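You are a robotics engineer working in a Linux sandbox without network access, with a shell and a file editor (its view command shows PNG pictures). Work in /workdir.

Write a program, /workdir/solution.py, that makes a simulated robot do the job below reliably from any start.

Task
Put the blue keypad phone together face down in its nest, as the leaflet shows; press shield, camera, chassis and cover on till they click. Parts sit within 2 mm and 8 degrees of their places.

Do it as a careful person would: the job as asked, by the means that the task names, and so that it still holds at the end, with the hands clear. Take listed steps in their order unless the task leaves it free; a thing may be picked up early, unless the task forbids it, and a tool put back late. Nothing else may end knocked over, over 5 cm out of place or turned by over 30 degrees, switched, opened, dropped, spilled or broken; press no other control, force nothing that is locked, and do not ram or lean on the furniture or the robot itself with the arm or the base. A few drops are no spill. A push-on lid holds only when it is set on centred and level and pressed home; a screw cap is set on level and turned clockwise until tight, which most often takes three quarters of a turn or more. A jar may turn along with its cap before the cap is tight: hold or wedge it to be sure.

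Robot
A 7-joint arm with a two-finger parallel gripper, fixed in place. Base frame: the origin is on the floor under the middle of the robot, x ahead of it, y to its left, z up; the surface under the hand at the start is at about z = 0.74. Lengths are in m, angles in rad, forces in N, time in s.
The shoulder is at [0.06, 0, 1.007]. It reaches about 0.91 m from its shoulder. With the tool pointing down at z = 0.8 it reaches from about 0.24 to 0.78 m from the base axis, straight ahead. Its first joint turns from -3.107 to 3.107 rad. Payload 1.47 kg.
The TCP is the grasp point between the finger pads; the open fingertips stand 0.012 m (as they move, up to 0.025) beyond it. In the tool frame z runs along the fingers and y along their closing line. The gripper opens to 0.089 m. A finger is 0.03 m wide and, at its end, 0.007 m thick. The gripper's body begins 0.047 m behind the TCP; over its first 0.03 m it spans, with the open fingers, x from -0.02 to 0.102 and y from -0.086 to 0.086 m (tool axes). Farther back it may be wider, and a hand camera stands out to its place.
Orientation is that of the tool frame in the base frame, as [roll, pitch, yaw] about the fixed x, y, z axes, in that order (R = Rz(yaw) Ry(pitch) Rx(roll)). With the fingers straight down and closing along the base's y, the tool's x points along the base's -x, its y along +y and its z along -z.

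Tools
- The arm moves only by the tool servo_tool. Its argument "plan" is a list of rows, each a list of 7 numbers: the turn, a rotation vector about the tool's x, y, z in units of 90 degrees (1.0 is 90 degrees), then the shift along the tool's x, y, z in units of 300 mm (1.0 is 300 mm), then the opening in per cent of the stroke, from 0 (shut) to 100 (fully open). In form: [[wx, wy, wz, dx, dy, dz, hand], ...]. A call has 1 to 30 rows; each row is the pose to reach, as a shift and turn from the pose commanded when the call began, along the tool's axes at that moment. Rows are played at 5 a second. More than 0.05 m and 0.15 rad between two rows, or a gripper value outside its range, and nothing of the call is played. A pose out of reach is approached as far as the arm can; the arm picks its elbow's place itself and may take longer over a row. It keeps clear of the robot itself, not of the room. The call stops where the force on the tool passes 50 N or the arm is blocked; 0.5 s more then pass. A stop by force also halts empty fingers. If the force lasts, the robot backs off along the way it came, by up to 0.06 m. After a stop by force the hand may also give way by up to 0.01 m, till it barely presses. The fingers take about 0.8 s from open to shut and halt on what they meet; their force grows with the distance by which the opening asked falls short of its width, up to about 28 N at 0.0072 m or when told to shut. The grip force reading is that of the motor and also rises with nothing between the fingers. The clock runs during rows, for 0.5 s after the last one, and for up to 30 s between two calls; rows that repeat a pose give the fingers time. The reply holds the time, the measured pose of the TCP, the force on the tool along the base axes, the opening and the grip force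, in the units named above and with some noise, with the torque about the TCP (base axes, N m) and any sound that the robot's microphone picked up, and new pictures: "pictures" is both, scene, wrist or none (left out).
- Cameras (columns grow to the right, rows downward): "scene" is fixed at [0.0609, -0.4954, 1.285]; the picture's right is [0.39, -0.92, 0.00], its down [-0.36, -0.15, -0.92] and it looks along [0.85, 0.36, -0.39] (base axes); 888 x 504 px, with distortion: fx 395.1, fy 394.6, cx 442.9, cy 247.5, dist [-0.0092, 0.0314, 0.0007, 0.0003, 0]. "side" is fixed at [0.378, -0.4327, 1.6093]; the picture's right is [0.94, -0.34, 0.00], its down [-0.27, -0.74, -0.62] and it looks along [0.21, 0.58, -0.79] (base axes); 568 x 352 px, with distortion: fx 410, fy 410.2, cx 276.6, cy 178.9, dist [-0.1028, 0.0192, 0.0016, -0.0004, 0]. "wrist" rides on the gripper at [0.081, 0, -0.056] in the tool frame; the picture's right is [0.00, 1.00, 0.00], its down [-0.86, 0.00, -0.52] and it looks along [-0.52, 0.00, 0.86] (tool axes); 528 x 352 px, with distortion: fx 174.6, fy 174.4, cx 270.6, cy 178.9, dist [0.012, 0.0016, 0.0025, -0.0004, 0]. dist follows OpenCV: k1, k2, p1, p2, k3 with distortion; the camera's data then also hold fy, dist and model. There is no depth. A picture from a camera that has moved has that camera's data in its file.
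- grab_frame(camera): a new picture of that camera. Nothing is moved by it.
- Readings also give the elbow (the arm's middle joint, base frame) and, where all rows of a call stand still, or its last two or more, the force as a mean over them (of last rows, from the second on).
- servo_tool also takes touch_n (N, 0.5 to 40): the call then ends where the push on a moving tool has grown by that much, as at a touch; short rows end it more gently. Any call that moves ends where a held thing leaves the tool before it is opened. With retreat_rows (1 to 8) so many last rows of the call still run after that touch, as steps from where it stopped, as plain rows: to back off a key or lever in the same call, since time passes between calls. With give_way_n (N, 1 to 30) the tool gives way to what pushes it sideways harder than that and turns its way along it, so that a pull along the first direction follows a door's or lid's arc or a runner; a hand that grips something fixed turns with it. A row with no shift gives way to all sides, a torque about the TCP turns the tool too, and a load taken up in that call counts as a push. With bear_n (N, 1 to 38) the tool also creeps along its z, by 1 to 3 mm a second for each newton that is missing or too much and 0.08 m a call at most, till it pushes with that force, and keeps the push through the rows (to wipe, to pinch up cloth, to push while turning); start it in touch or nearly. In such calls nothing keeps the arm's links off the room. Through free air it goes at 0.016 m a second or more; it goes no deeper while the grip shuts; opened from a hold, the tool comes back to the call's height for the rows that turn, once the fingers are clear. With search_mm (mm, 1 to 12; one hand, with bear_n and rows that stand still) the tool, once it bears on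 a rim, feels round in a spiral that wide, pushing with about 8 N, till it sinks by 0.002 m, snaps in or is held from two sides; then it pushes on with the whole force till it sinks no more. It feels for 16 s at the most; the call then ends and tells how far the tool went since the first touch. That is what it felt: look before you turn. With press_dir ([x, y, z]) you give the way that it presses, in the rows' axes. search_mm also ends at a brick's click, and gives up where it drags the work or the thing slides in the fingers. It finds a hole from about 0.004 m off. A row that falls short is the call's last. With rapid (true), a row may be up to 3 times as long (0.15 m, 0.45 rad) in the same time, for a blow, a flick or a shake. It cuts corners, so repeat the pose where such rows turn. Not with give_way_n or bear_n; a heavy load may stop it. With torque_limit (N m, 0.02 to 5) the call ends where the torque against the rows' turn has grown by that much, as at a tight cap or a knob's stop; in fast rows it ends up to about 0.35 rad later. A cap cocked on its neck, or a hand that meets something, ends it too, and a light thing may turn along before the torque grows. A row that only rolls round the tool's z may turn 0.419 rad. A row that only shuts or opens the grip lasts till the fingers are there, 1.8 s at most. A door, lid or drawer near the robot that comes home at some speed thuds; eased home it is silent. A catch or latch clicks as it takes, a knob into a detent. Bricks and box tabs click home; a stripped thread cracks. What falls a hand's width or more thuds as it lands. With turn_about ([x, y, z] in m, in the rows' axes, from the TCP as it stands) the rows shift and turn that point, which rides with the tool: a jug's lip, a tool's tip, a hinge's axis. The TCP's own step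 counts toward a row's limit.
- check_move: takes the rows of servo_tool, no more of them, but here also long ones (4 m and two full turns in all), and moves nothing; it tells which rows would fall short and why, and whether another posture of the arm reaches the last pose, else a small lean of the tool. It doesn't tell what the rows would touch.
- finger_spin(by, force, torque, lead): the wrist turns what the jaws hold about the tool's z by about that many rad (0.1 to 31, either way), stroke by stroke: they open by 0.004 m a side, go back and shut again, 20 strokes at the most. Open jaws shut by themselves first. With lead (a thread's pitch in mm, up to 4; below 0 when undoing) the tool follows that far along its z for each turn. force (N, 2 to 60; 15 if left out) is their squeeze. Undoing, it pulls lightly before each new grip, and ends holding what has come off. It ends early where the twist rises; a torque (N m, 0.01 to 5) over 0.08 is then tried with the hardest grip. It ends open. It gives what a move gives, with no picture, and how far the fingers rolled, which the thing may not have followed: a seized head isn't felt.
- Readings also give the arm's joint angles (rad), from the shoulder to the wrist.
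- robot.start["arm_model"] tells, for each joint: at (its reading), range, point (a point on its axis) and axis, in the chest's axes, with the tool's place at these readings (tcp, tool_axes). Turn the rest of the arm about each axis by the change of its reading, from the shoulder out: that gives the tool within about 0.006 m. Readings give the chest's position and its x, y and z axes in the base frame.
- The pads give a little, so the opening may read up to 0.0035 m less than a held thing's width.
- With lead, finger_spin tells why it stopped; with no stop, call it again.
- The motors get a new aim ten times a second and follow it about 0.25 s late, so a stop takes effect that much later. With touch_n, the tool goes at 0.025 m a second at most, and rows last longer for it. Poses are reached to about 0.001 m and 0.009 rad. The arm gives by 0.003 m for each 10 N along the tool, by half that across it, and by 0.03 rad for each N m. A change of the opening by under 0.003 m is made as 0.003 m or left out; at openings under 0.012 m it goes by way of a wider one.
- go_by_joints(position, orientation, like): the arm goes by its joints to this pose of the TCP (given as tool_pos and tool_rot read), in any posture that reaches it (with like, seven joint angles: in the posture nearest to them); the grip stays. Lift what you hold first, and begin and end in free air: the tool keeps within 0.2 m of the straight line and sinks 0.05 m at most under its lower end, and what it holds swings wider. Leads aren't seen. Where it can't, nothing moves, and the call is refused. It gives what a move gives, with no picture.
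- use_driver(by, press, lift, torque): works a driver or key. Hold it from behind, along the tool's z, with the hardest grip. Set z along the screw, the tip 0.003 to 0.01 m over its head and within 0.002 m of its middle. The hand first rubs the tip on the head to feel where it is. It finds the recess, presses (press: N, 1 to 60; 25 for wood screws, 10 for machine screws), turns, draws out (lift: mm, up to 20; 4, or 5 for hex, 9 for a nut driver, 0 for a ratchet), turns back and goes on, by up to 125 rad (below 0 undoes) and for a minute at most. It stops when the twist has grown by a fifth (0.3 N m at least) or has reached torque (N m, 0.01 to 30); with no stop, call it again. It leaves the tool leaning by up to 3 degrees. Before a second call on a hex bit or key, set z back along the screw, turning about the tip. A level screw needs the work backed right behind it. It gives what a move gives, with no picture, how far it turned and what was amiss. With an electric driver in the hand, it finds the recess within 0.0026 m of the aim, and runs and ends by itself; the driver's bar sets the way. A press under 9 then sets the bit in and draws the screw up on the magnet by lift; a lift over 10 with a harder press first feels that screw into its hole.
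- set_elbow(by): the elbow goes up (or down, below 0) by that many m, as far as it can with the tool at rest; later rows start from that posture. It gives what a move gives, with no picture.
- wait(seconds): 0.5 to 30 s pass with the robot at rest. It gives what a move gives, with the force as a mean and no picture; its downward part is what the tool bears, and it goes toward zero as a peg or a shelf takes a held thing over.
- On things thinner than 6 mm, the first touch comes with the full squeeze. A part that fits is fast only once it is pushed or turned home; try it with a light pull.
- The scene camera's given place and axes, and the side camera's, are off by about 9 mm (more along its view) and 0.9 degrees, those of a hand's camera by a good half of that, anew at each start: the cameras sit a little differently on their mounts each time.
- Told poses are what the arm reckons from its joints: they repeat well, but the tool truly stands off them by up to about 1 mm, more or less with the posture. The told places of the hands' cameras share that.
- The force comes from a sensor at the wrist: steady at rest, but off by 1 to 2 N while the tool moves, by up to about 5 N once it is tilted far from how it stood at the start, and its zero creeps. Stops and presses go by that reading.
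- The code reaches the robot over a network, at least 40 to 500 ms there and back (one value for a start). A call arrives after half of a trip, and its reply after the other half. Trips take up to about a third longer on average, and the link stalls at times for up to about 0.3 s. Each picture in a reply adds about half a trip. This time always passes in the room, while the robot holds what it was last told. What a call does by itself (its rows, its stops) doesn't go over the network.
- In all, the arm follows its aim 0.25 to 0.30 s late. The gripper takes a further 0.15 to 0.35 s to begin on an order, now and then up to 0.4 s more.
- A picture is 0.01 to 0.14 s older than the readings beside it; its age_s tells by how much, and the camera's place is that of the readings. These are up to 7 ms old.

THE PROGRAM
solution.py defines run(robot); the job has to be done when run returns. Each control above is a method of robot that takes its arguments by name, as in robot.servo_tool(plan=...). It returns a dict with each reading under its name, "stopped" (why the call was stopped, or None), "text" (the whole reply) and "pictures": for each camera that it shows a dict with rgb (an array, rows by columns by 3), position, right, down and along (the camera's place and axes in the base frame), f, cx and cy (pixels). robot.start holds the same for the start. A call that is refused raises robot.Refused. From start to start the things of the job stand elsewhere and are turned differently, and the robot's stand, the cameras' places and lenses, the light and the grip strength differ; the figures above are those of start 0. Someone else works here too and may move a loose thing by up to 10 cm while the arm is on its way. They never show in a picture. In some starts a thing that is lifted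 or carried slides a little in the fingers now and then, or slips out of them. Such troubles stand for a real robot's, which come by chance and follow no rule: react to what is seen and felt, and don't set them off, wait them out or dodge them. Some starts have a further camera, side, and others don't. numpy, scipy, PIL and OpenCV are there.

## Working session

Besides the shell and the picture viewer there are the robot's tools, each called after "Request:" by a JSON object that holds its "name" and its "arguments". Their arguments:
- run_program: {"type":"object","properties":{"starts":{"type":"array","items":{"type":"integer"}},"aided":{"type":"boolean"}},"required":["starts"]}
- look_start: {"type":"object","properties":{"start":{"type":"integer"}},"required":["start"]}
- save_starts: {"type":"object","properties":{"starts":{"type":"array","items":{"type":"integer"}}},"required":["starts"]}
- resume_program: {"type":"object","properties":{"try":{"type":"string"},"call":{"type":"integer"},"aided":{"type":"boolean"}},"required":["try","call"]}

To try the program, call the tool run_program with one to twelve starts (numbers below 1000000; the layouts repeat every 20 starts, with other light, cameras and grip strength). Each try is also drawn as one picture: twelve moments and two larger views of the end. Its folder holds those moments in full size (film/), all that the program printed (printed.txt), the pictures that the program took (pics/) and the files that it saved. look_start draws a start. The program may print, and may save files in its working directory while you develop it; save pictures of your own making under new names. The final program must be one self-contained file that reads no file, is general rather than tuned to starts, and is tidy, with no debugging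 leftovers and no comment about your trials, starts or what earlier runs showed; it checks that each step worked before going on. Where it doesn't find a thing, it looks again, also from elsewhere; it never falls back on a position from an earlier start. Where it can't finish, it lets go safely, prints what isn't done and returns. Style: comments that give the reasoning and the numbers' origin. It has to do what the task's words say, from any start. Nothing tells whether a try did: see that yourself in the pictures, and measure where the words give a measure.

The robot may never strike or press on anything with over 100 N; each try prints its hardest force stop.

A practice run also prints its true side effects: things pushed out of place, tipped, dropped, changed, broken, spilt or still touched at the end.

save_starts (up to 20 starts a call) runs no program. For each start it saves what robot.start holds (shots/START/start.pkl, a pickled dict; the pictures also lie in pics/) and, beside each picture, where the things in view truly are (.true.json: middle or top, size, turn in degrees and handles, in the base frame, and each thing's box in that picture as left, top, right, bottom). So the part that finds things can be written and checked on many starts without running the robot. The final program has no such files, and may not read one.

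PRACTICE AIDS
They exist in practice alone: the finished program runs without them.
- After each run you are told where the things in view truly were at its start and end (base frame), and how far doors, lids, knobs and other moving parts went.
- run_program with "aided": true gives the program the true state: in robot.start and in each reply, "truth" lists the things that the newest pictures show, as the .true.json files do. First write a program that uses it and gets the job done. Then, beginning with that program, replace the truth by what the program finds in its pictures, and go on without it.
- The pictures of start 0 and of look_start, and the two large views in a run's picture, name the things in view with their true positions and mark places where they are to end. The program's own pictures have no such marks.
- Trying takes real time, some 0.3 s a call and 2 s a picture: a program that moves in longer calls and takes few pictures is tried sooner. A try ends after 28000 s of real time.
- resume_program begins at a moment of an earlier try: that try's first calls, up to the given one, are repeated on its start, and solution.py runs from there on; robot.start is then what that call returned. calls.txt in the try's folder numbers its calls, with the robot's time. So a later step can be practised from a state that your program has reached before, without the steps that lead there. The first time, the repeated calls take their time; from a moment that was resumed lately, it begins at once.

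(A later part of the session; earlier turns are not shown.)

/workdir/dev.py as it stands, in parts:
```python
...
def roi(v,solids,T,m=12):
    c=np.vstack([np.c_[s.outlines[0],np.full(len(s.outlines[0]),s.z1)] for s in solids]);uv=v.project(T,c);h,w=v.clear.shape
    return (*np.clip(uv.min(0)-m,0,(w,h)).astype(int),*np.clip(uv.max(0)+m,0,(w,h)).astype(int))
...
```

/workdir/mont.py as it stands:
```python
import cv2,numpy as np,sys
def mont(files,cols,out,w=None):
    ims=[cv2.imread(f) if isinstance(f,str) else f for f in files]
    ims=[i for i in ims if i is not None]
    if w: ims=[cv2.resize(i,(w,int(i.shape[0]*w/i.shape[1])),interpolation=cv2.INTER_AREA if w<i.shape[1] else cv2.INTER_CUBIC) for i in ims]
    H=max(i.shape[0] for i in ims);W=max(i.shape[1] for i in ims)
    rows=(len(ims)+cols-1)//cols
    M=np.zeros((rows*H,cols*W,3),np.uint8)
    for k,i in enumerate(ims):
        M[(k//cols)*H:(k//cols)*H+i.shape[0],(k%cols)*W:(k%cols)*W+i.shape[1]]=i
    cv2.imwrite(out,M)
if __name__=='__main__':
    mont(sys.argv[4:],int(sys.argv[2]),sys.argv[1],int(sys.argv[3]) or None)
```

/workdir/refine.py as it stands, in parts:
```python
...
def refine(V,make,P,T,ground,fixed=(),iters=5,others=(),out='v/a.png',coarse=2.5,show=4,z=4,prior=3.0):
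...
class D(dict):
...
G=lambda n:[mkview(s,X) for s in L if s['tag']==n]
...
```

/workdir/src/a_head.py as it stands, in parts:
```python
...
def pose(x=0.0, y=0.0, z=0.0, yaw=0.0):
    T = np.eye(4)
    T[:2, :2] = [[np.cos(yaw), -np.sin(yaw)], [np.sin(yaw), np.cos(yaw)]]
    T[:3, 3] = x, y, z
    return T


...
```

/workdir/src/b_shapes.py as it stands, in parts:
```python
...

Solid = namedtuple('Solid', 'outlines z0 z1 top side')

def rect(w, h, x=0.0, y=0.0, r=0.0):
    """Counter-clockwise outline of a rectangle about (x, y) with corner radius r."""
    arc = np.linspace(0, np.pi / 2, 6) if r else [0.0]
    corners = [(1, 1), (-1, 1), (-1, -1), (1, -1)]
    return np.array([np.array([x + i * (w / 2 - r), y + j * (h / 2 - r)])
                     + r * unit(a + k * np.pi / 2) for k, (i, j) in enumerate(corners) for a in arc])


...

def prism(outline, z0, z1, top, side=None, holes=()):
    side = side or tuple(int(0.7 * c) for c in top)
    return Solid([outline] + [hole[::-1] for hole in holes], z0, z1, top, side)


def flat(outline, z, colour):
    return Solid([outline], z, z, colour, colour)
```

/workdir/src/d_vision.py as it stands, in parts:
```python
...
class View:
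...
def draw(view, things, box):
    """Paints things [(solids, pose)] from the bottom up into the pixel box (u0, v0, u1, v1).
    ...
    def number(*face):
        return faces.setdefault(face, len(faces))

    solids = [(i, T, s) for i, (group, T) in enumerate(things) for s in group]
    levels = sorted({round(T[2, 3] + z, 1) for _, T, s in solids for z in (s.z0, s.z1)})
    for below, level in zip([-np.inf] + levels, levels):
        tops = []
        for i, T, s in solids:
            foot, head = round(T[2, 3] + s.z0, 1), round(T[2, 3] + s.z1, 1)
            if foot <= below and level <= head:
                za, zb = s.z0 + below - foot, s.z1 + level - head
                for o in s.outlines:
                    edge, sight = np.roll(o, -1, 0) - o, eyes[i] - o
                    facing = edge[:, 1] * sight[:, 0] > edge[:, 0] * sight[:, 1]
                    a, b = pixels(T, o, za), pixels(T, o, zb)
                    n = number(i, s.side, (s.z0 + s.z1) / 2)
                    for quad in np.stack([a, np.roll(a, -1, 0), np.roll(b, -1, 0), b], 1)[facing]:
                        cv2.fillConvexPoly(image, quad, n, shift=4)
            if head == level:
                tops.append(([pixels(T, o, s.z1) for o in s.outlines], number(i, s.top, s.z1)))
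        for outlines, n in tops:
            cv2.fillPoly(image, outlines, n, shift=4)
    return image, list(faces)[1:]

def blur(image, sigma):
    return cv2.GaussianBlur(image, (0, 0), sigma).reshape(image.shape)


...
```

View /workdir/v/a.png

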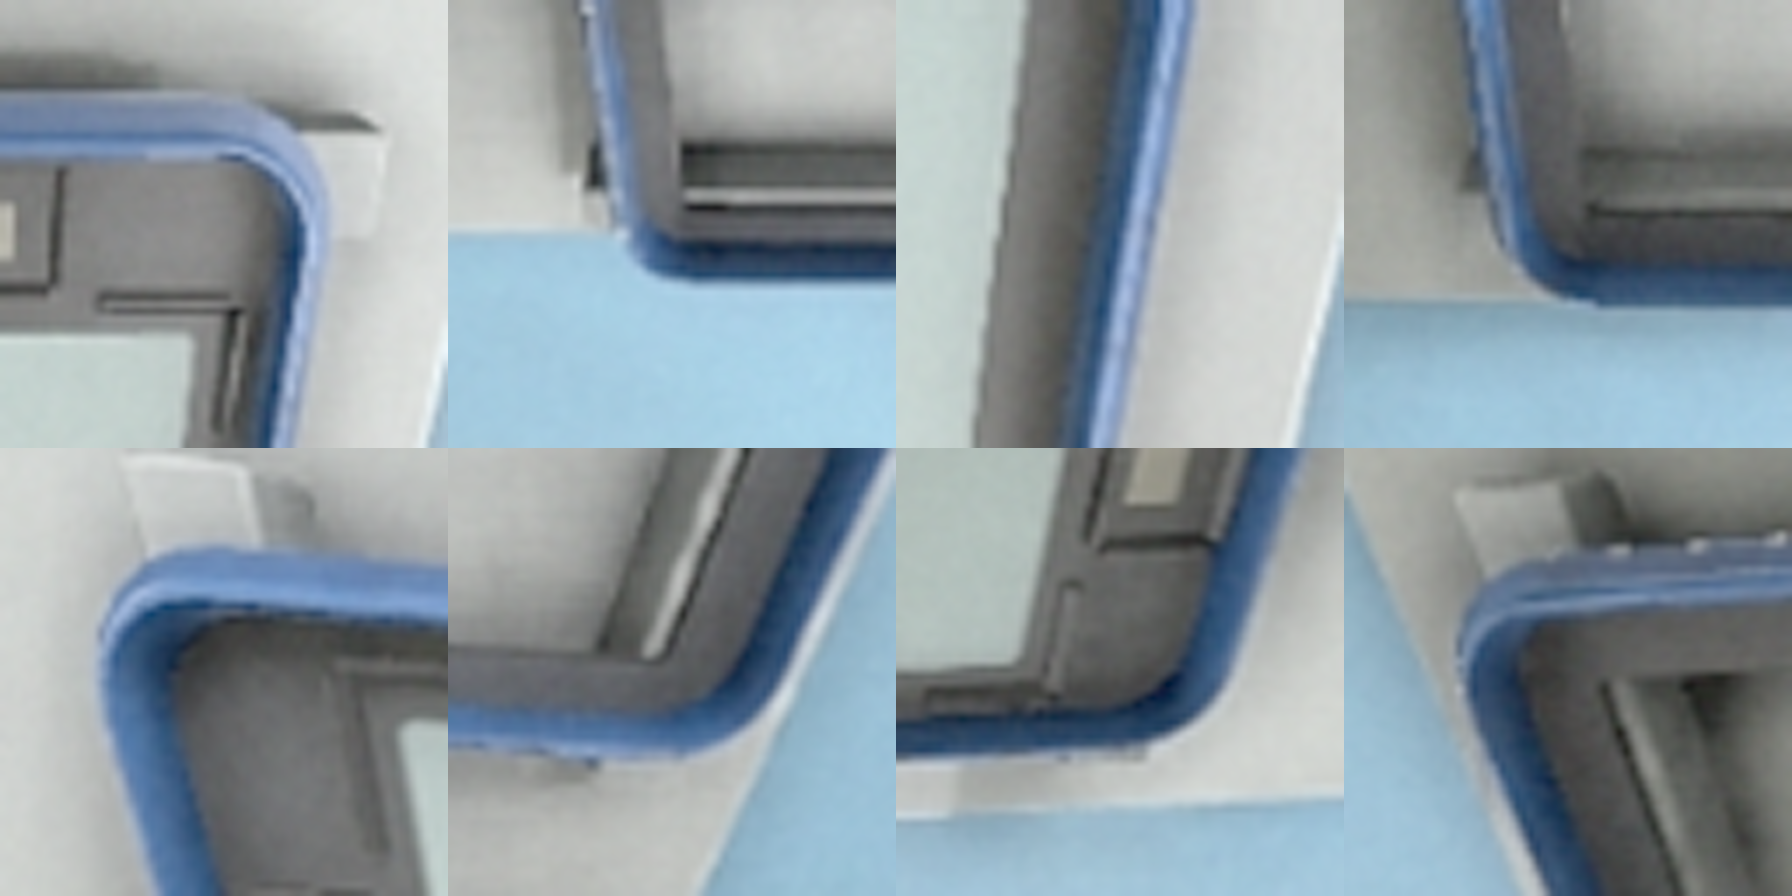

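```bash
cd /workdir && cat > r1.py <<'EOF'
from refine import *
def shell(p):
    p=D(p);BL=(45,70,115);GR=(55,55,55)
    inner=rect(p.iw,p.ih,r=p.ir);holes=[rect(p.ow,p.mh,0,p.my,1),rect(p.ow,p.nh,0,p.ny,1)]
    return [prism(rect(p.w,p.h,r=p.r),0,p.sh,BL,BL,[inner]),prism(rect(p.lw,p.lh,r=p.lr),p.sh,p.top,BL,BL,[inner]),prism(inner,0,1.2,GR,(30,30,30),holes),
      flat(rect(p.ww,p.wh,0,p.wy,.7),1.2,(135,150,148)),flat(rect(p.ew,p.eh,0,p.ey),1.2,(125,120,108))]
refine(G('blue front shell'),shell,dict(w=54,h=120,r=8,lw=51,lh=117,lr=6.5,sh=3.5,iw=49,ih=115,ir=5.5,top=5.6,ow=38.6,mh=12.5,my=-5.5,nh=36.3,ny=-33,ww=38.3,wh=38.3,wy=25,ew=12,eh=4,ey=51),pose(520.3,150.4,753.6,np.radians(-100)),(145,145,145),z=3,show=4,fixed=('w','h','ow','mh','my','nh','ny'))
def chassis(p):
    p=D(p);DK=(60,60,60);LI=(150,150,150)
    well=rect(p.bw,p.bh,0,p.by)
    return [prism(rect(p.w,p.h,r=p.r),0,p.sh,LI,LI,[rect(p.lw,p.lh,r=p.lr)]),prism(rect(p.lw,p.lh,r=p.lr),p.fl,p.top,DK,(40,40,40),[well]),flat(well,p.fl,DK),
      flat(rect(p.aw,p.ah,0,p.ay),p.top,(215,215,200)),flat(rect(22,6.5,0,p.cy),p.top,(140,140,135)),flat(rect(p.h1,p.h1,0,p.hy),p.top,(20,20,20)),flat(rect(p.h1,p.h2,p.hx,p.hy),p.top,(20,20,20))]
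refine(G('rear chassis'),chassis,dict(w=54,h=120,r=8,lw=51,lh=117,lr=6.5,sh=5.5,top=8,fl=4,bw=35.5,bh=51.5,by=-9,aw=30,ah=12,ay=27,cy=27.5,h1=6.5,h2=5.6,hy=47.5,hx=15.2),pose(535.5,237.8,753.6,np.radians(-100)),(145,145,145),z=3,out='v/b.png',fixed=('w','h'))
EOF
time python r1.py
```

```text
r=7.61(0.25)  lw=49.86(0.27)  lh=115.22(0.35)  lr=6.65(1.04)  sh=2.66(0.14)  iw=49.33(0.10)  ih=115.68(0.19)  ir=5.69(0.38)  top=6.11(0.12)  ww=38.53(0.05)  wh=38.32(0.06)  wy=25.08(0.06)  ew=11.82(0.18)  eh=3.86(0.10)  ey=51.43(0.09)  Z=753.24(0.07)
scores [0.5, 0.32, 0.53, 0.49] poses [(519.9, 150.7, -100.0), (520.2, 150.5, -99.9), (520.3, 151.2, -100.1), (520.5, 150.6, -100.9)]
colours {(145, 145, 145): (83, 100, 99), (45, 70, 115): (36, 49, 72), (55, 55, 55): (39, 40, 40), (135, 150, 148): (99, 111, 109), (125, 120, 108): (90, 88, 79)}
r=8.28(0.12)  lw=51.36(0.03)  lh=117.83(0.08)  lr=7.26(0.08)  sh=7.96(0.15)  top=9.81(0.15)  fl=6.40(0.28)  bw=36.56(0.17)  bh=51.05(0.17)  by=-10.40(0.09)  aw=29.56(0.05)  ah=11.72(0.02)  ay=26.31(0.03)  cy=26.21(0.06)  h1=6.67(0.11)  h2=5.78(0.20)  hy=47.08(0.08)  hx=15.13(0.10)  Z=751.09(0.16)
scores [0.75, 0.62, 0.7, 0.76] poses [(535.6, 237.3, -100.1), (536.1, 237.5, -100.1), (536.3, 237.4, -100.0), (536.3, 237.0, -100.1)]
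colours {(145, 145, 145): (79, 94, 92), (150, 150, 150): (110, 110, 104), (60, 60, 60): (43, 43, 42), (40, 40, 40): (11, 11, 10), (215, 215, 200): (173, 172, 159), (140, 140, 135): (128, 127, 120), (20, 20, 20): (5, 6, 5)}
real	0m33.843s
user	0m40.239s
sys	0m2.086s
```

View /workdir/v/b.png

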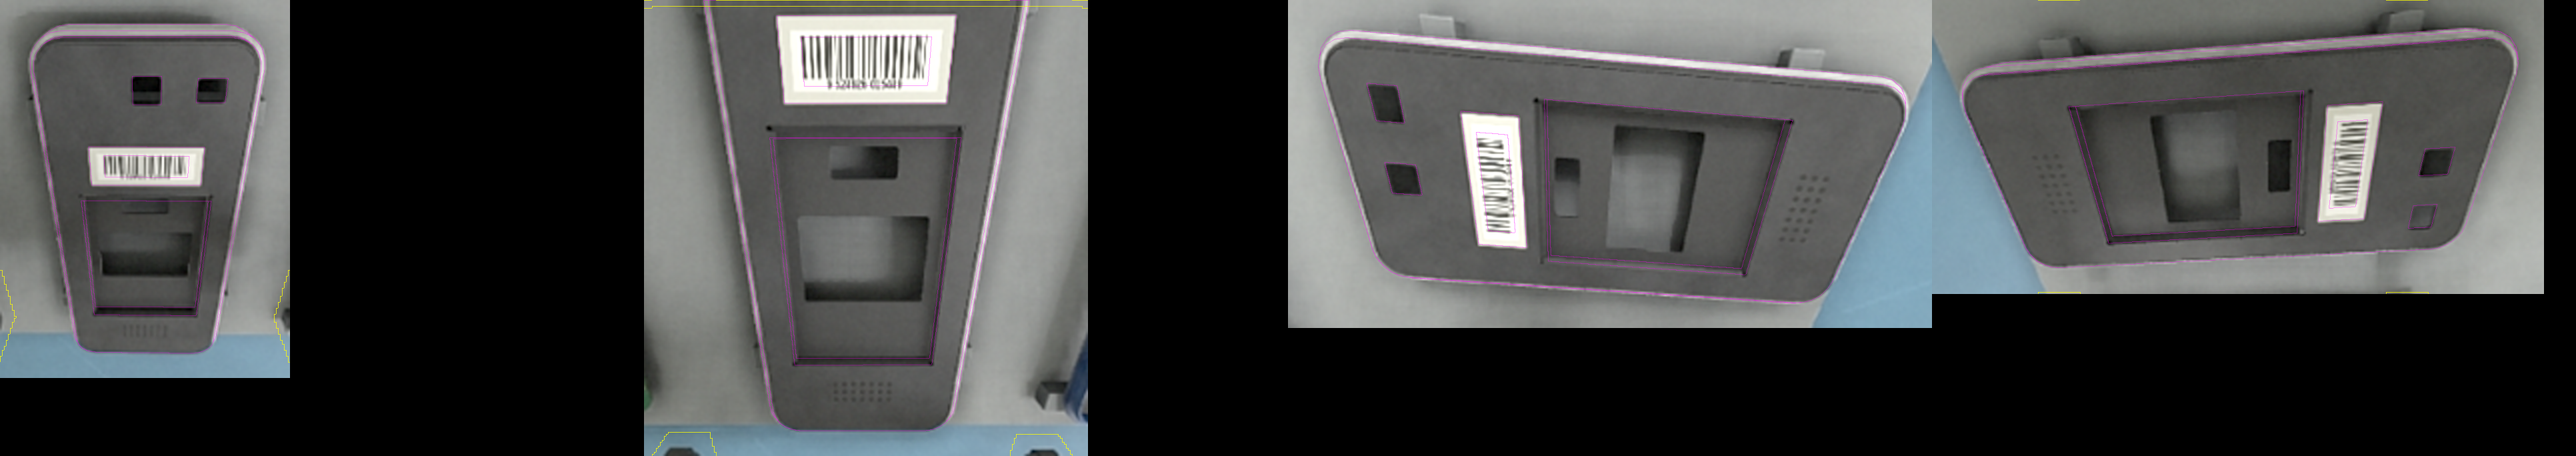

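```bash
cd /workdir && cat >> dev.py <<'EOF'
def painted(v,things,ground,box):
    fine,faces=draw(v,things,box)
    lut=np.array([ground]+[f[1] for f in faces],np.float32)
    u0,v0,u1,v1=box
    a=lut[fine];b=cv2.resize(v.rgb[v0:v1,u0:u1],None,fx=FINE,fy=FINE,interpolation=cv2.INTER_CUBIC)
    a*=b.mean()/a.mean()
    return [np.clip(255*np.clip(i/255*1.4,0,1)**0.7,0,255).astype(np.uint8)[:,:,::-1] for i in (a,b)]
EOF
cat > t5.py <<'EOF'
from refine import *
def shell(p):
    p=D(p);BL=(45,70,115);GR=(55,55,55)
    inner=rect(p.iw,p.ih,r=p.ir);holes=[rect(p.ow,p.mh,0,p.my,1),rect(p.ow,p.nh,0,p.ny,1)]
    return [prism(rect(p.w,p.h,r=p.r),0,p.sh,BL,BL,[inner]),prism(rect(p.lw,p.lh,r=p.lr),p.sh,p.top,BL,BL,[inner]),prism(inner,0,1.2,GR,(30,30,30),holes),
      flat(rect(p.ww,p.wh,0,p.wy,.7),1.2,(135,150,148)),flat(rect(p.ew,p.eh,0,p.ey),1.2,(125,120,108))]
s=shell(dict(w=54,h=120,r=8,lw=51,lh=117,lr=6.5,sh=3.5,iw=49,ih=115,ir=5.5,top=5.6,ow=38.6,mh=12.5,my=-5.5,nh=36.3,ny=-33,ww=38.3,wh=38.3,wy=25,ew=12,eh=4,ey=51))
T=pose(520.3,150.4,753.6,np.radians(-100))
V=G('blue front shell')
ims=[]
for v in V[2:4]:
    ims+=painted(v,[(s,T)],(145,145,145),roi(v,s,T))
mont(ims,2,'v/a.png',950)
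EOF
python t5.py
```

```text
(no output)
```

View /workdir/v/a.png

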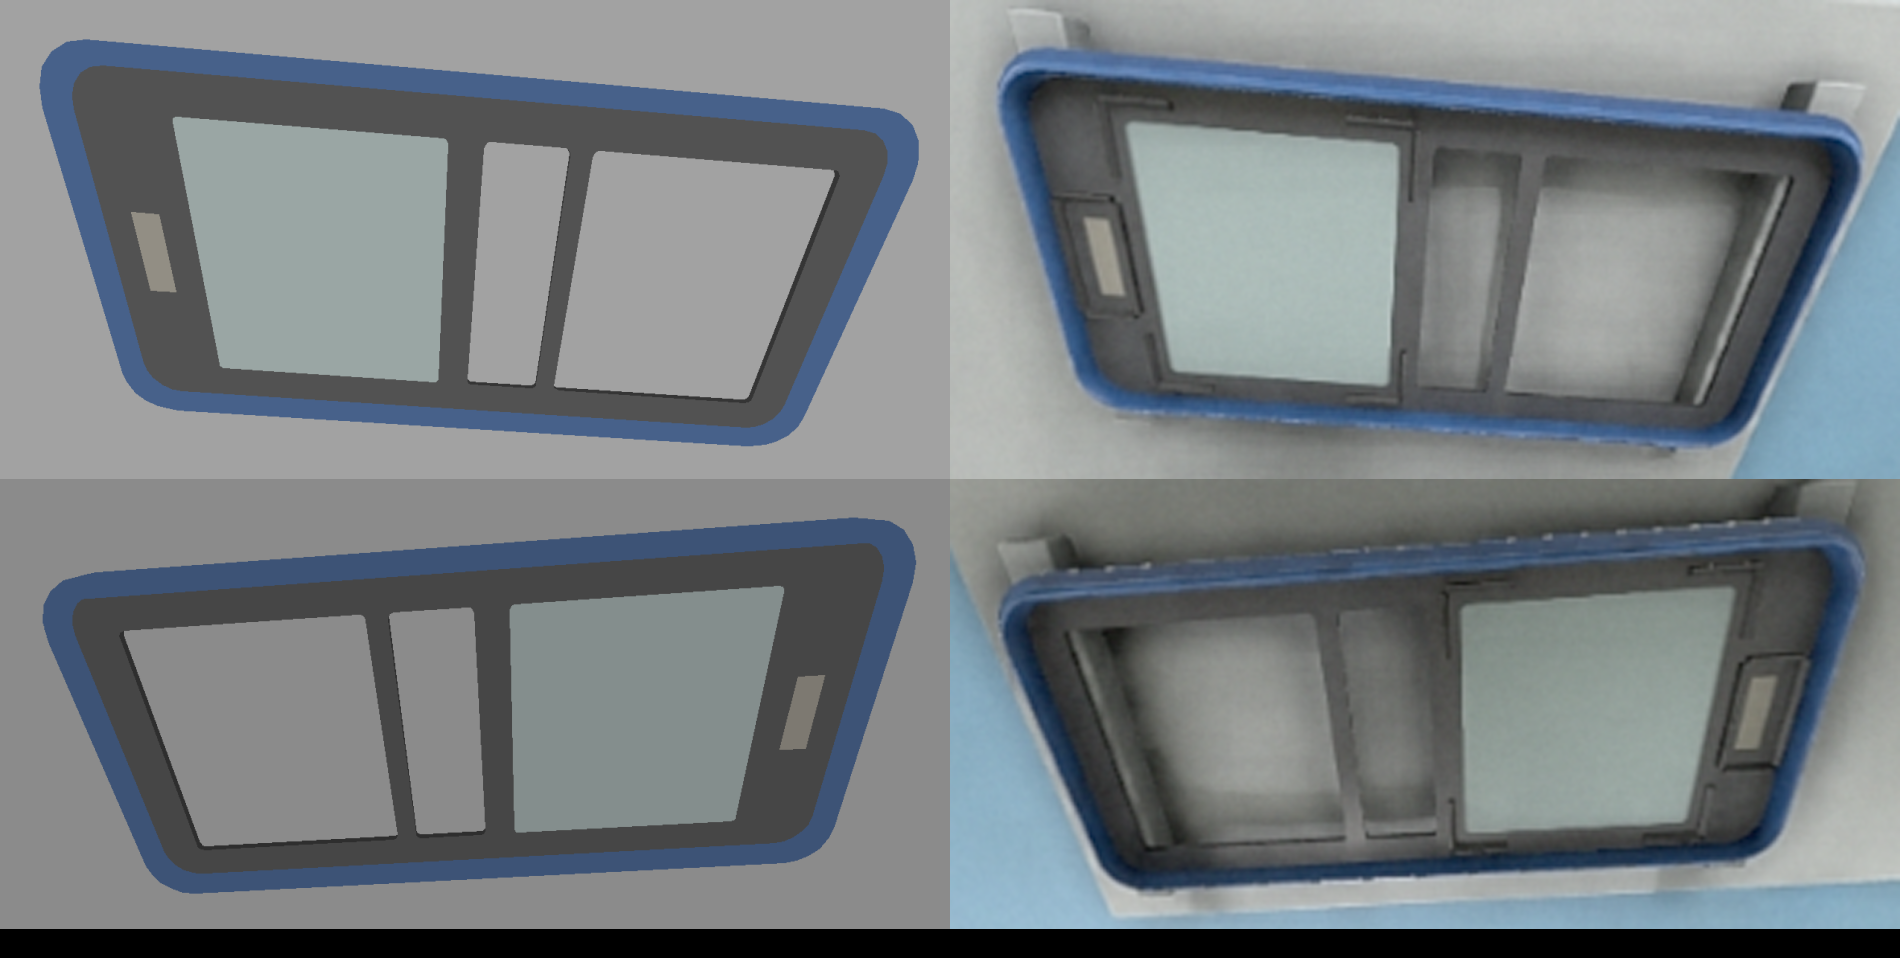

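```bash
cd /workdir && cat > r1.py <<'EOF'
from refine import *
def shell(p):
    p=D(p);BL=(45,70,115);GR=(55,55,55);G2=(90,90,90)
    inner=rect(p.iw,p.ih,r=p.ir);holes=[rect(p.ow,p.mh,0,p.my,1),rect(p.ow,p.nh,0,p.ny,1)]
    return [prism(rect(p.w,p.h,r=p.r),0,p.sh,BL,BL,[inner]),prism(rect(p.lw,p.lh,r=p.lr),p.sh,p.top,BL,BL,[inner]),prism(inner,0,1.2,GR,(30,30,30),holes),
      flat(rect(p.ww,p.wh,0,p.wy,.7),1.2,(135,150,148)),flat(rect(p.ew,p.eh,0,p.ey),1.2,(125,120,108))]+[flat(h,0,G2) for h in holes]
P,ims=refine(G('blue front shell'),shell,dict(w=53,h=119,r=8,lw=51,lh=117,lr=6.5,sh=1.5,iw=49,ih=115,ir=5.5,top=5.6,ow=38.6,mh=12.5,my=-5.5,nh=36.3,ny=-33,ww=38.3,wh=38.3,wy=25,ew=12,eh=4,ey=51),pose(520.3,150.4,753.6,np.radians(-100)),(145,145,145),z=3,show=4,fixed=(),iters=7,out=None)
mont(ims,2,'v/a.png')
EOF
time python r1.py
```

```text
w=53.97(0.08)  h=117.30(0.30)  r=6.55(0.32)  lw=48.76(0.22)  lh=114.72(0.29)  lr=5.65(0.25)  sh=1.55(0.13)  iw=48.77(0.08)  ih=115.15(0.17)  ir=5.29(0.27)  top=5.93(0.18)  ow=35.76(0.11)  mh=11.91(0.15)  my=-5.00(0.09)  nh=35.84(0.15)  ny=-32.60(0.11)  ww=38.21(0.06)  wh=37.97(0.05)  wy=24.85(0.05)  ew=11.68(0.16)  eh=3.84(0.09)  ey=50.97(0.09)  Z=753.99(0.10)
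scores [0.52, 0.38, 0.64, 0.59] poses [(520.6, 150.6, -100.0), (520.4, 150.5, -100.0), (520.3, 151.0, -100.1), (520.5, 150.5, -100.2)]
colours {(145, 145, 145): (84, 104, 104), (90, 90, 90): (66, 68, 66), (45, 70, 115): (35, 48, 71), (55, 55, 55): (39, 40, 40), (135, 150, 148): (99, 112, 109), (125, 120, 108): (90, 88, 79)}
real	0m29.452s
user	0m35.300s
sys	0m1.999s
```

View /workdir/v/a.png

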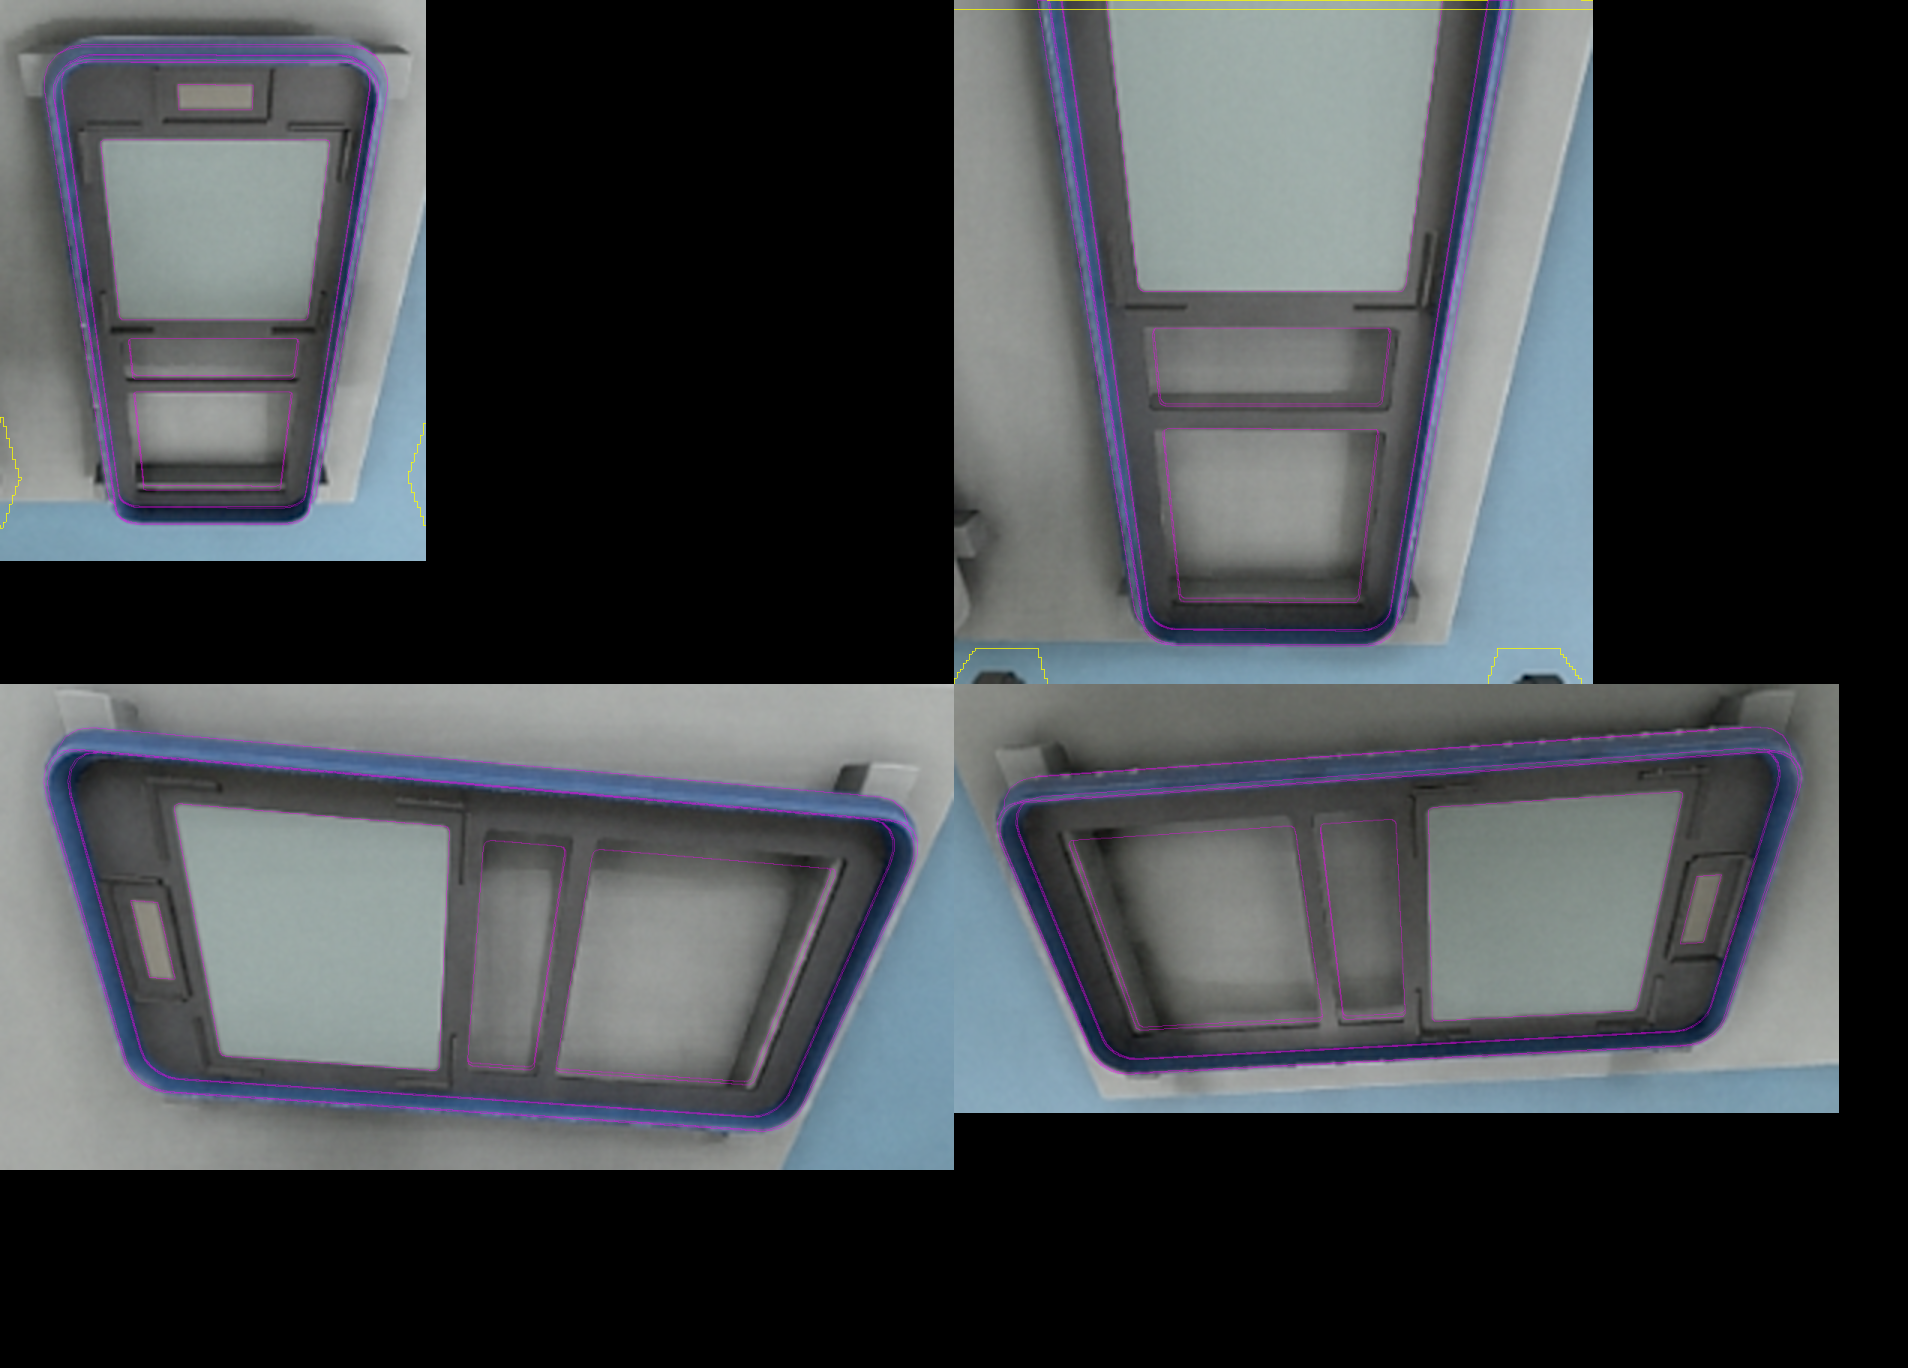

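```bash
cd /workdir && cat > t5.py <<'EOF'
from refine import *
def shell(p):
    p=D(p);BL=(45,70,115);GR=(55,55,55);G2=(90,90,90)
    inner=rect(p.iw,p.ih,r=p.ir);holes=[rect(p.ow,p.mh,0,p.my,1),rect(p.ow,p.nh,0,p.ny,1)]
    return [prism(rect(p.w,p.h,r=p.r),0,p.sh,BL,BL,[inner]),prism(rect(p.lw,p.lh,r=p.lr),p.sh,p.top,BL,BL,[inner]),prism(inner,0,1.2,GR,(30,30,30),holes),
      flat(rect(p.ww,p.wh,0,p.wy,.7),1.2,(135,150,148)),flat(rect(p.ew,p.eh,0,p.ey),1.2,(125,120,108))]+[flat(h,0,G2) for h in holes]
s=shell(dict(w=54,h=119,r=7,lw=50,lh=116,lr=6,sh=1.5,iw=49,ih=115,ir=5.5,top=5.4,ow=38.6,mh=12.5,my=-5.5,nh=36.3,ny=-33,ww=38.3,wh=38.3,wy=25,ew=12,eh=4,ey=51))
T=pose(520.3,150.4,753.8,np.radians(-100))
V=G('blue front shell')
ims=[]
for v in V[0:3:2]:
    f=fit(v,s,T,(145,145,145));print(f.score)
    b=roi(v,s,f.pose);u0,v0,u1,v1=b
    fine,faces=draw(v,[(s,f.pose)],b);lut=np.array([(145,145,145)]+[x[1] for x in faces],np.float32)
    a=blur(cv2.resize(lut[fine],(u1-u0,v1-v0),interpolation=cv2.INTER_AREA),0.7)*0.72;p=v.rgb[v0:v1,u0:u1]
    bp=lambda i:blur(i,.7)-blur(i,2.9)
    ims+=[cv2.resize(np.clip(128+5*x,0,255).astype(np.uint8)[:,:,::-1],None,fx=2,fy=2) for x in (bp(a),bp(p),bp(p)-bp(a))]
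    print((bp(a)*bp(p)).sum()/np.sqrt((bp(a)**2).sum()*(bp(p)**2).sum()))
mont(ims,3,'v/a.png')
EOF
python t5.py
```

```text
0.5313073396682739
0.48683247
0.6471892595291138
0.62737036
```

View /workdir/v/a.png

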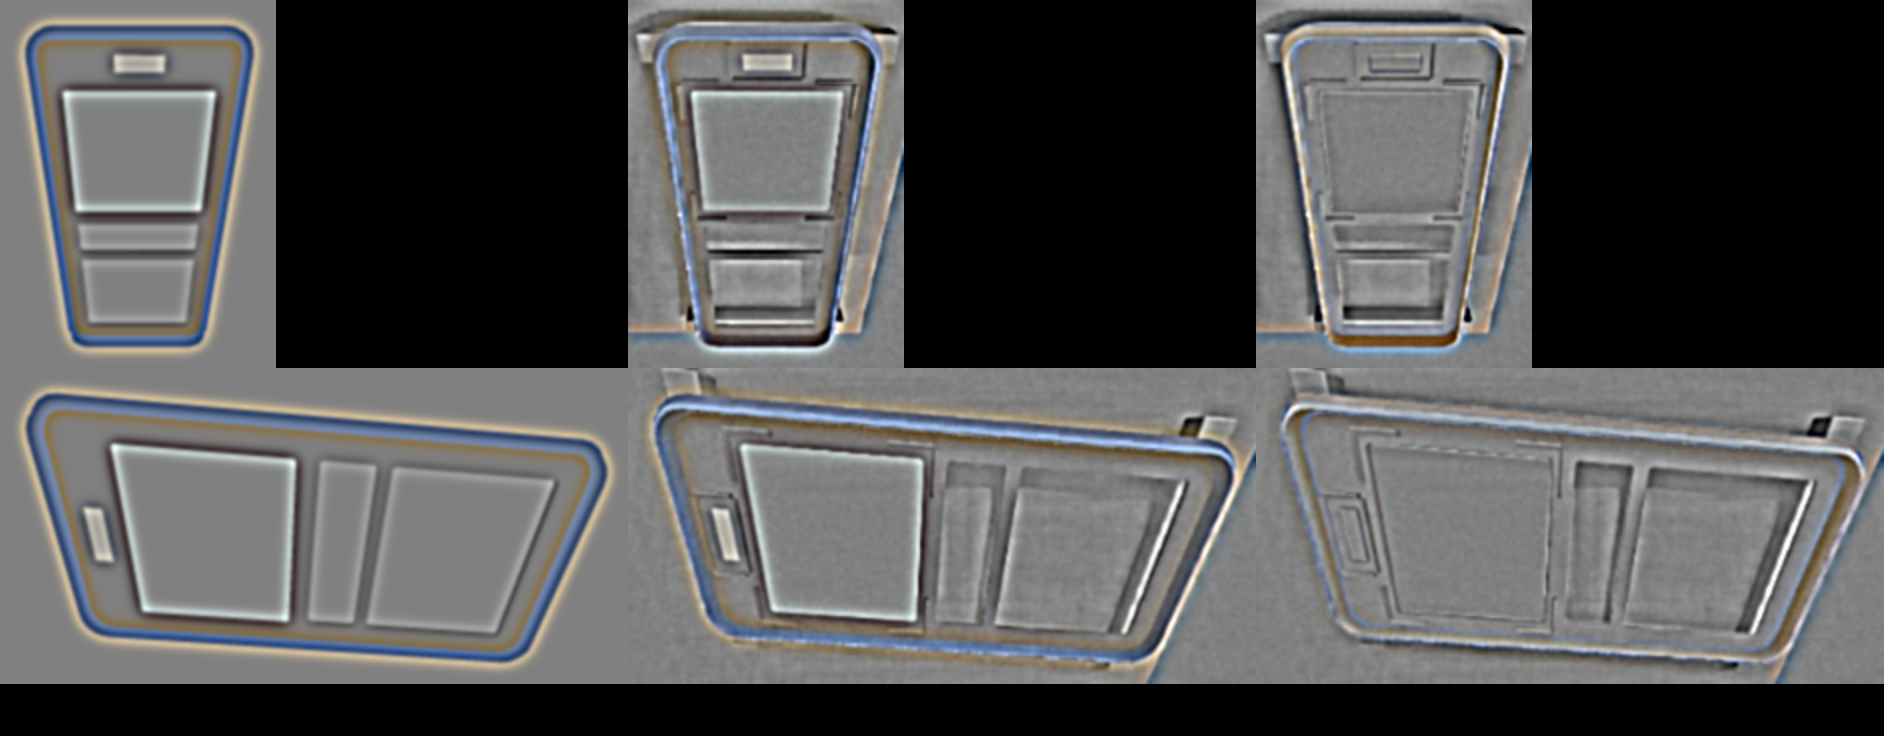

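```bash
cd /workdir && python - <<'EOF'
import re
s=open('src/b_shapes.py').read()
s=s.replace("Solid = namedtuple('Solid', 'outlines z0 z1 top side')","Solid = namedtuple('Solid', 'outlines z0 z1 top sides')")
s=s[:s.index('def prism')]+'''def dim(colour, by):
    return tuple(int(by * c) for c in colour)


def prism(outline, z0, z1, top, side=None, holes=()):
    """The walls of holes get less light than the outer ones."""
    side = side or dim(top, 0.8)
    return Solid([outline] + [hole[::-1] for hole in holes], z0, z1, top,
                 [side] + [dim(side, 0.5)] * len(holes))


def flat(outline, z, colour):
    return prism(outline, z, z, colour)
'''
open('src/b_shapes.py','w').write(s)
s=open('src/d_vision.py').read()
s=s.replace("for o in s.outlines:\n                    edge","for o, side in zip(s.outlines, s.sides):\n                    edge").replace("number(i, s.side,","number(i, side,")
open('src/d_vision.py','w').write(s)
EOF
cat > r1.py <<'EOF'
from refine import *
def shell(p):
    p=D(p);BL=(65,95,145);GR=(55,55,55);G2=(80,80,80)
    inner=rect(p.iw,p.ih,r=p.ir);holes=[rect(p.ow,p.mh,0,p.my,1),rect(p.ow,p.nh,0,p.ny,1)]
    return [prism(rect(p.w,p.h,r=p.r),0,p.sh,BL,(66,95,145),[inner]),prism(rect(p.lw,p.lh,r=p.lr),p.sh,p.top,BL,(66,95,145),[inner]),prism(inner,0,1.2,GR,None,holes),
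      flat(rect(p.ww,p.wh,0,p.wy,.7),1.2,(135,150,148)),flat(rect(p.ew,p.eh,0,p.ey),1.2,(125,120,108))]+[flat(h,0,G2) for h in holes]
P,ims=refine(G('blue front shell'),shell,dict(w=54,h=120,r=8,lw=51,lh=117,lr=6.5,sh=2.5,iw=49,ih=115,ir=5.5,top=5.6,ow=38.6,mh=12.5,my=-5.5,nh=36.3,ny=-33,ww=38.3,wh=38.3,wy=25,ew=12,eh=4,ey=51),pose(520.3,150.4,753.6,np.radians(-100)),(145,145,145),z=3,show=4,fixed=('ow','mh','my','nh','ny'),iters=6,out=None)
mont(ims[2:],2,'v/a.png')
EOF
time python r1.py
```

```text
w=53.80(0.07)  h=120.76(0.14)  r=7.97(0.19)  lw=50.40(0.15)  lh=115.89(0.08)  lr=6.45(0.19)  sh=3.38(0.09)  iw=48.88(0.04)  ih=116.50(0.11)  ir=5.98(0.12)  top=6.15(0.05)  ww=38.70(0.04)  wh=38.58(0.04)  wy=25.23(0.03)  ew=11.90(0.13)  eh=3.81(0.09)  ey=51.68(0.06)  Z=752.86(0.05)
scores [0.63, 0.61, 0.68, 0.75] poses [(519.6, 150.5, -99.9), (520.1, 150.4, -99.8), (520.2, 151.2, -100.0), (520.4, 150.0, -100.0)]
colours {(145, 145, 145): (84, 105, 105), (80, 80, 80): (67, 68, 66), (33, 47, 72): (11, 22, 38), (55, 55, 55): (39, 40, 40), (135, 150, 148): (99, 111, 109), (125, 120, 108): (90, 88, 79), (65, 95, 145): (43, 57, 78)}
real	0m22.896s
user	0m42.149s
sys	0m0.527s
```

View /workdir/v/a.png

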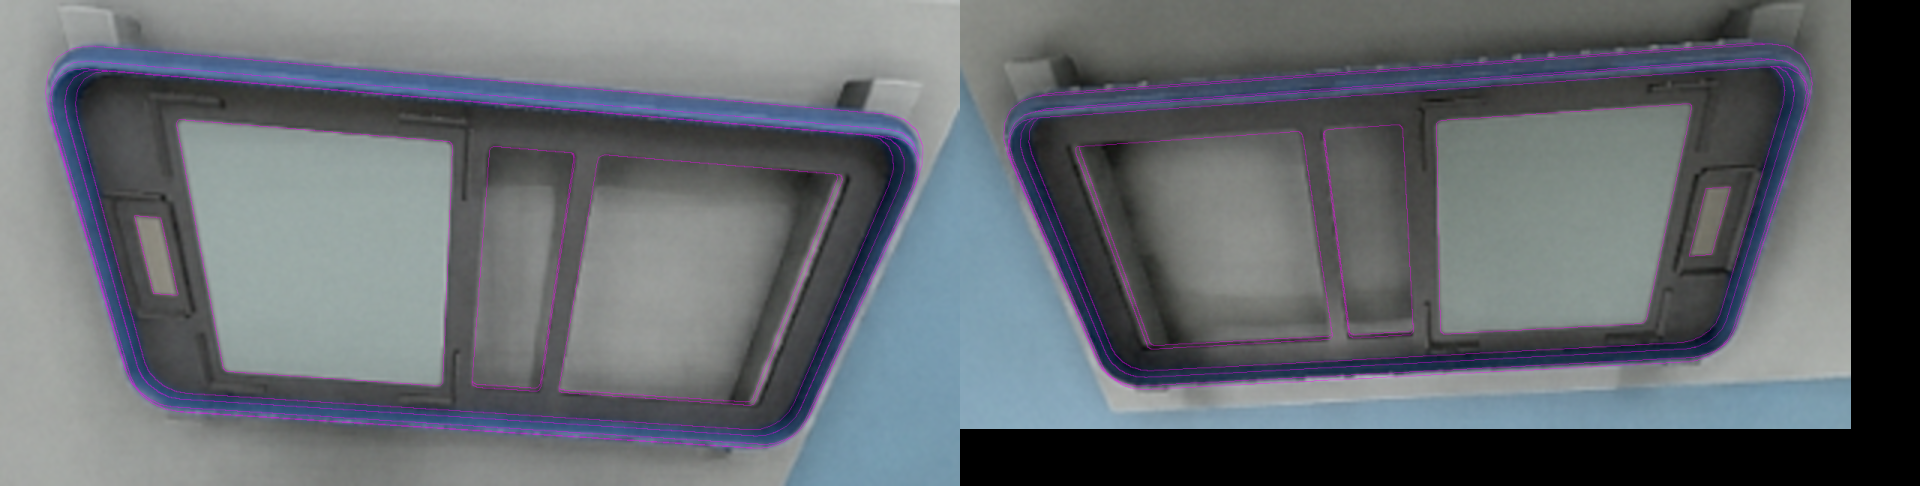

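```bash
cd /workdir && cat > r2.py <<'EOF'
from refine import *
def board(p):
    p=D(p);GN=(40,85,55);DK=(45,45,45);GO=(170,145,95);ST=(140,140,130);t=1.0
    def fence(w,h,x,y): return prism(rect(w+2*p.ft,h+2*p.ft,x,y),t,t+p.fh,DK,(25,25,25),[rect(w,h,x,y)])
    def clips(w,h,y,hh,l=5):
        return [prism(rect(a,b,i*x,y+j*yy),t,t+hh,ST,ST) for i in (1,-1) for j in (1,-1) for a,b,x,yy in ((l,.6,w/2-l/2,h/2+.3),(.6,l,w/2+.3,h/2-l/2))]
    return [prism(rect(p.w,p.h,r=p.r),0,t,GN),fence(p.mw,p.mw,p.mx,p.my),fence(p.cw,p.cw,0,p.cy),fence(p.tw,p.th,p.tx,p.ty),fence(p.sw,p.sh,0,p.sy),
      flat(rect(p.cc,p.cc,0,p.cy),t,DK),flat(rect(p.k1,p.k1,p.k1x,p.ky),t,DK),flat(rect(p.k2w,p.k2h,p.k2x,p.ky),t,DK),
      flat(rect(p.uw,p.uh,0,p.uy),t,DK)]+[flat(rect(p.gw,p.gh,p.gx+i*p.gd,p.uy+j*p.ge),t,GO) for i in(-1,0,1) for j in(-1,1)]+[
      prism(rect(p.bw,p.bh,0,p.by),t,t+p.bz,DK)]+[flat(rect(2,3.2,i*p.bd,p.by),t+p.bz,GO) for i in (-1,0,1)]+clips(p.hw,p.hh,p.hy,p.hz)+clips(p.vw,p.vh,p.vy,p.vz)
P,ims=refine(G('long green board'),board,dict(w=48,h=114,r=5,ft=.7,fh=1.8,mw=11.2,mx=-15.2,my=47.5,cw=10.2,cy=47.5,tw=11.2,th=9.2,tx=15.2,ty=47.5,sw=23.2,sh=16.2,sy=-46,cc=8,k1=9.4,k1x=-6.6,ky=27.6,k2w=8,k2h=7,k2x=6.3,uw=25,uh=15,uy=-8.8,gw=2.8,gh=3.8,gx=-.8,gd=4.8,ge=2.9,bw=11.5,bh=4,by=11.3,bz=1.5,bd=3.6,hw=31.2,hh=17.2,hy=27.6,hz=1.5,vw=26.2,vh=16.2,vy=-8.8,vz=1.5),pose(551,324,753.6,np.radians(-100)),(145,145,145),z=4,show=4,fixed=(),iters=5,out=None)
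mont([ims[0],ims[1],np.rot90(ims[2],-1)],3,'v/a.png')
EOF
time python r2.py
```

```text
w=47.81(0.15)  h=113.17(0.17)  r=5.62(0.40)  ft=0.69(0.08)  fh=1.14(0.11)  mw=11.49(0.10)  mx=-15.15(0.10)  my=47.22(0.13)  cw=10.46(0.10)  cy=47.17(0.13)  tw=11.50(0.16)  th=9.32(0.11)  tx=15.02(0.09)  ty=47.10(0.13)  sw=23.02(0.16)  sh=16.69(0.13)  sy=-46.25(0.13)  cc=8.11(0.31)  k1=9.25(0.18)  k1x=-6.69(0.14)  ky=27.31(0.14)  k2w=7.99(0.28)  k2h=6.82(0.24)  k2x=6.36(0.16)  uw=24.98(0.37)  uh=14.59(0.21)  uy=-9.05(0.10)  gw=2.34(0.06)  gh=3.41(0.06)  gx=-0.78(0.04)  gd=4.74(0.03)  ge=2.82(0.03)  bw=11.13(0.40)  bh=3.80(0.22)  by=11.07(0.11)  bz=1.50(0.09)  bd=3.45(0.04)  hw=31.44(0.06)  hh=17.32(0.06)  hy=27.06(0.11)  hz=1.25(0.12)  vw=26.50(0.09)  vh=16.72(0.07)  vy=-8.96(0.11)  vz=1.75(0.13)  Z=753.89(0.09)
scores [0.56, 0.6, 0.65] poses [(550.8, 324.2, -100.0), (551.2, 324.0, -100.2), (551.2, 324.3, -100.0)]
colours {(145, 145, 145): (75, 87, 86), (40, 85, 55): (34, 62, 42), (45, 45, 45): (31, 32, 29), (170, 145, 95): (120, 103, 69), (140, 140, 130): (88, 94, 77)}
real	0m33.631s
user	0m36.392s
sys	0m2.412s
```

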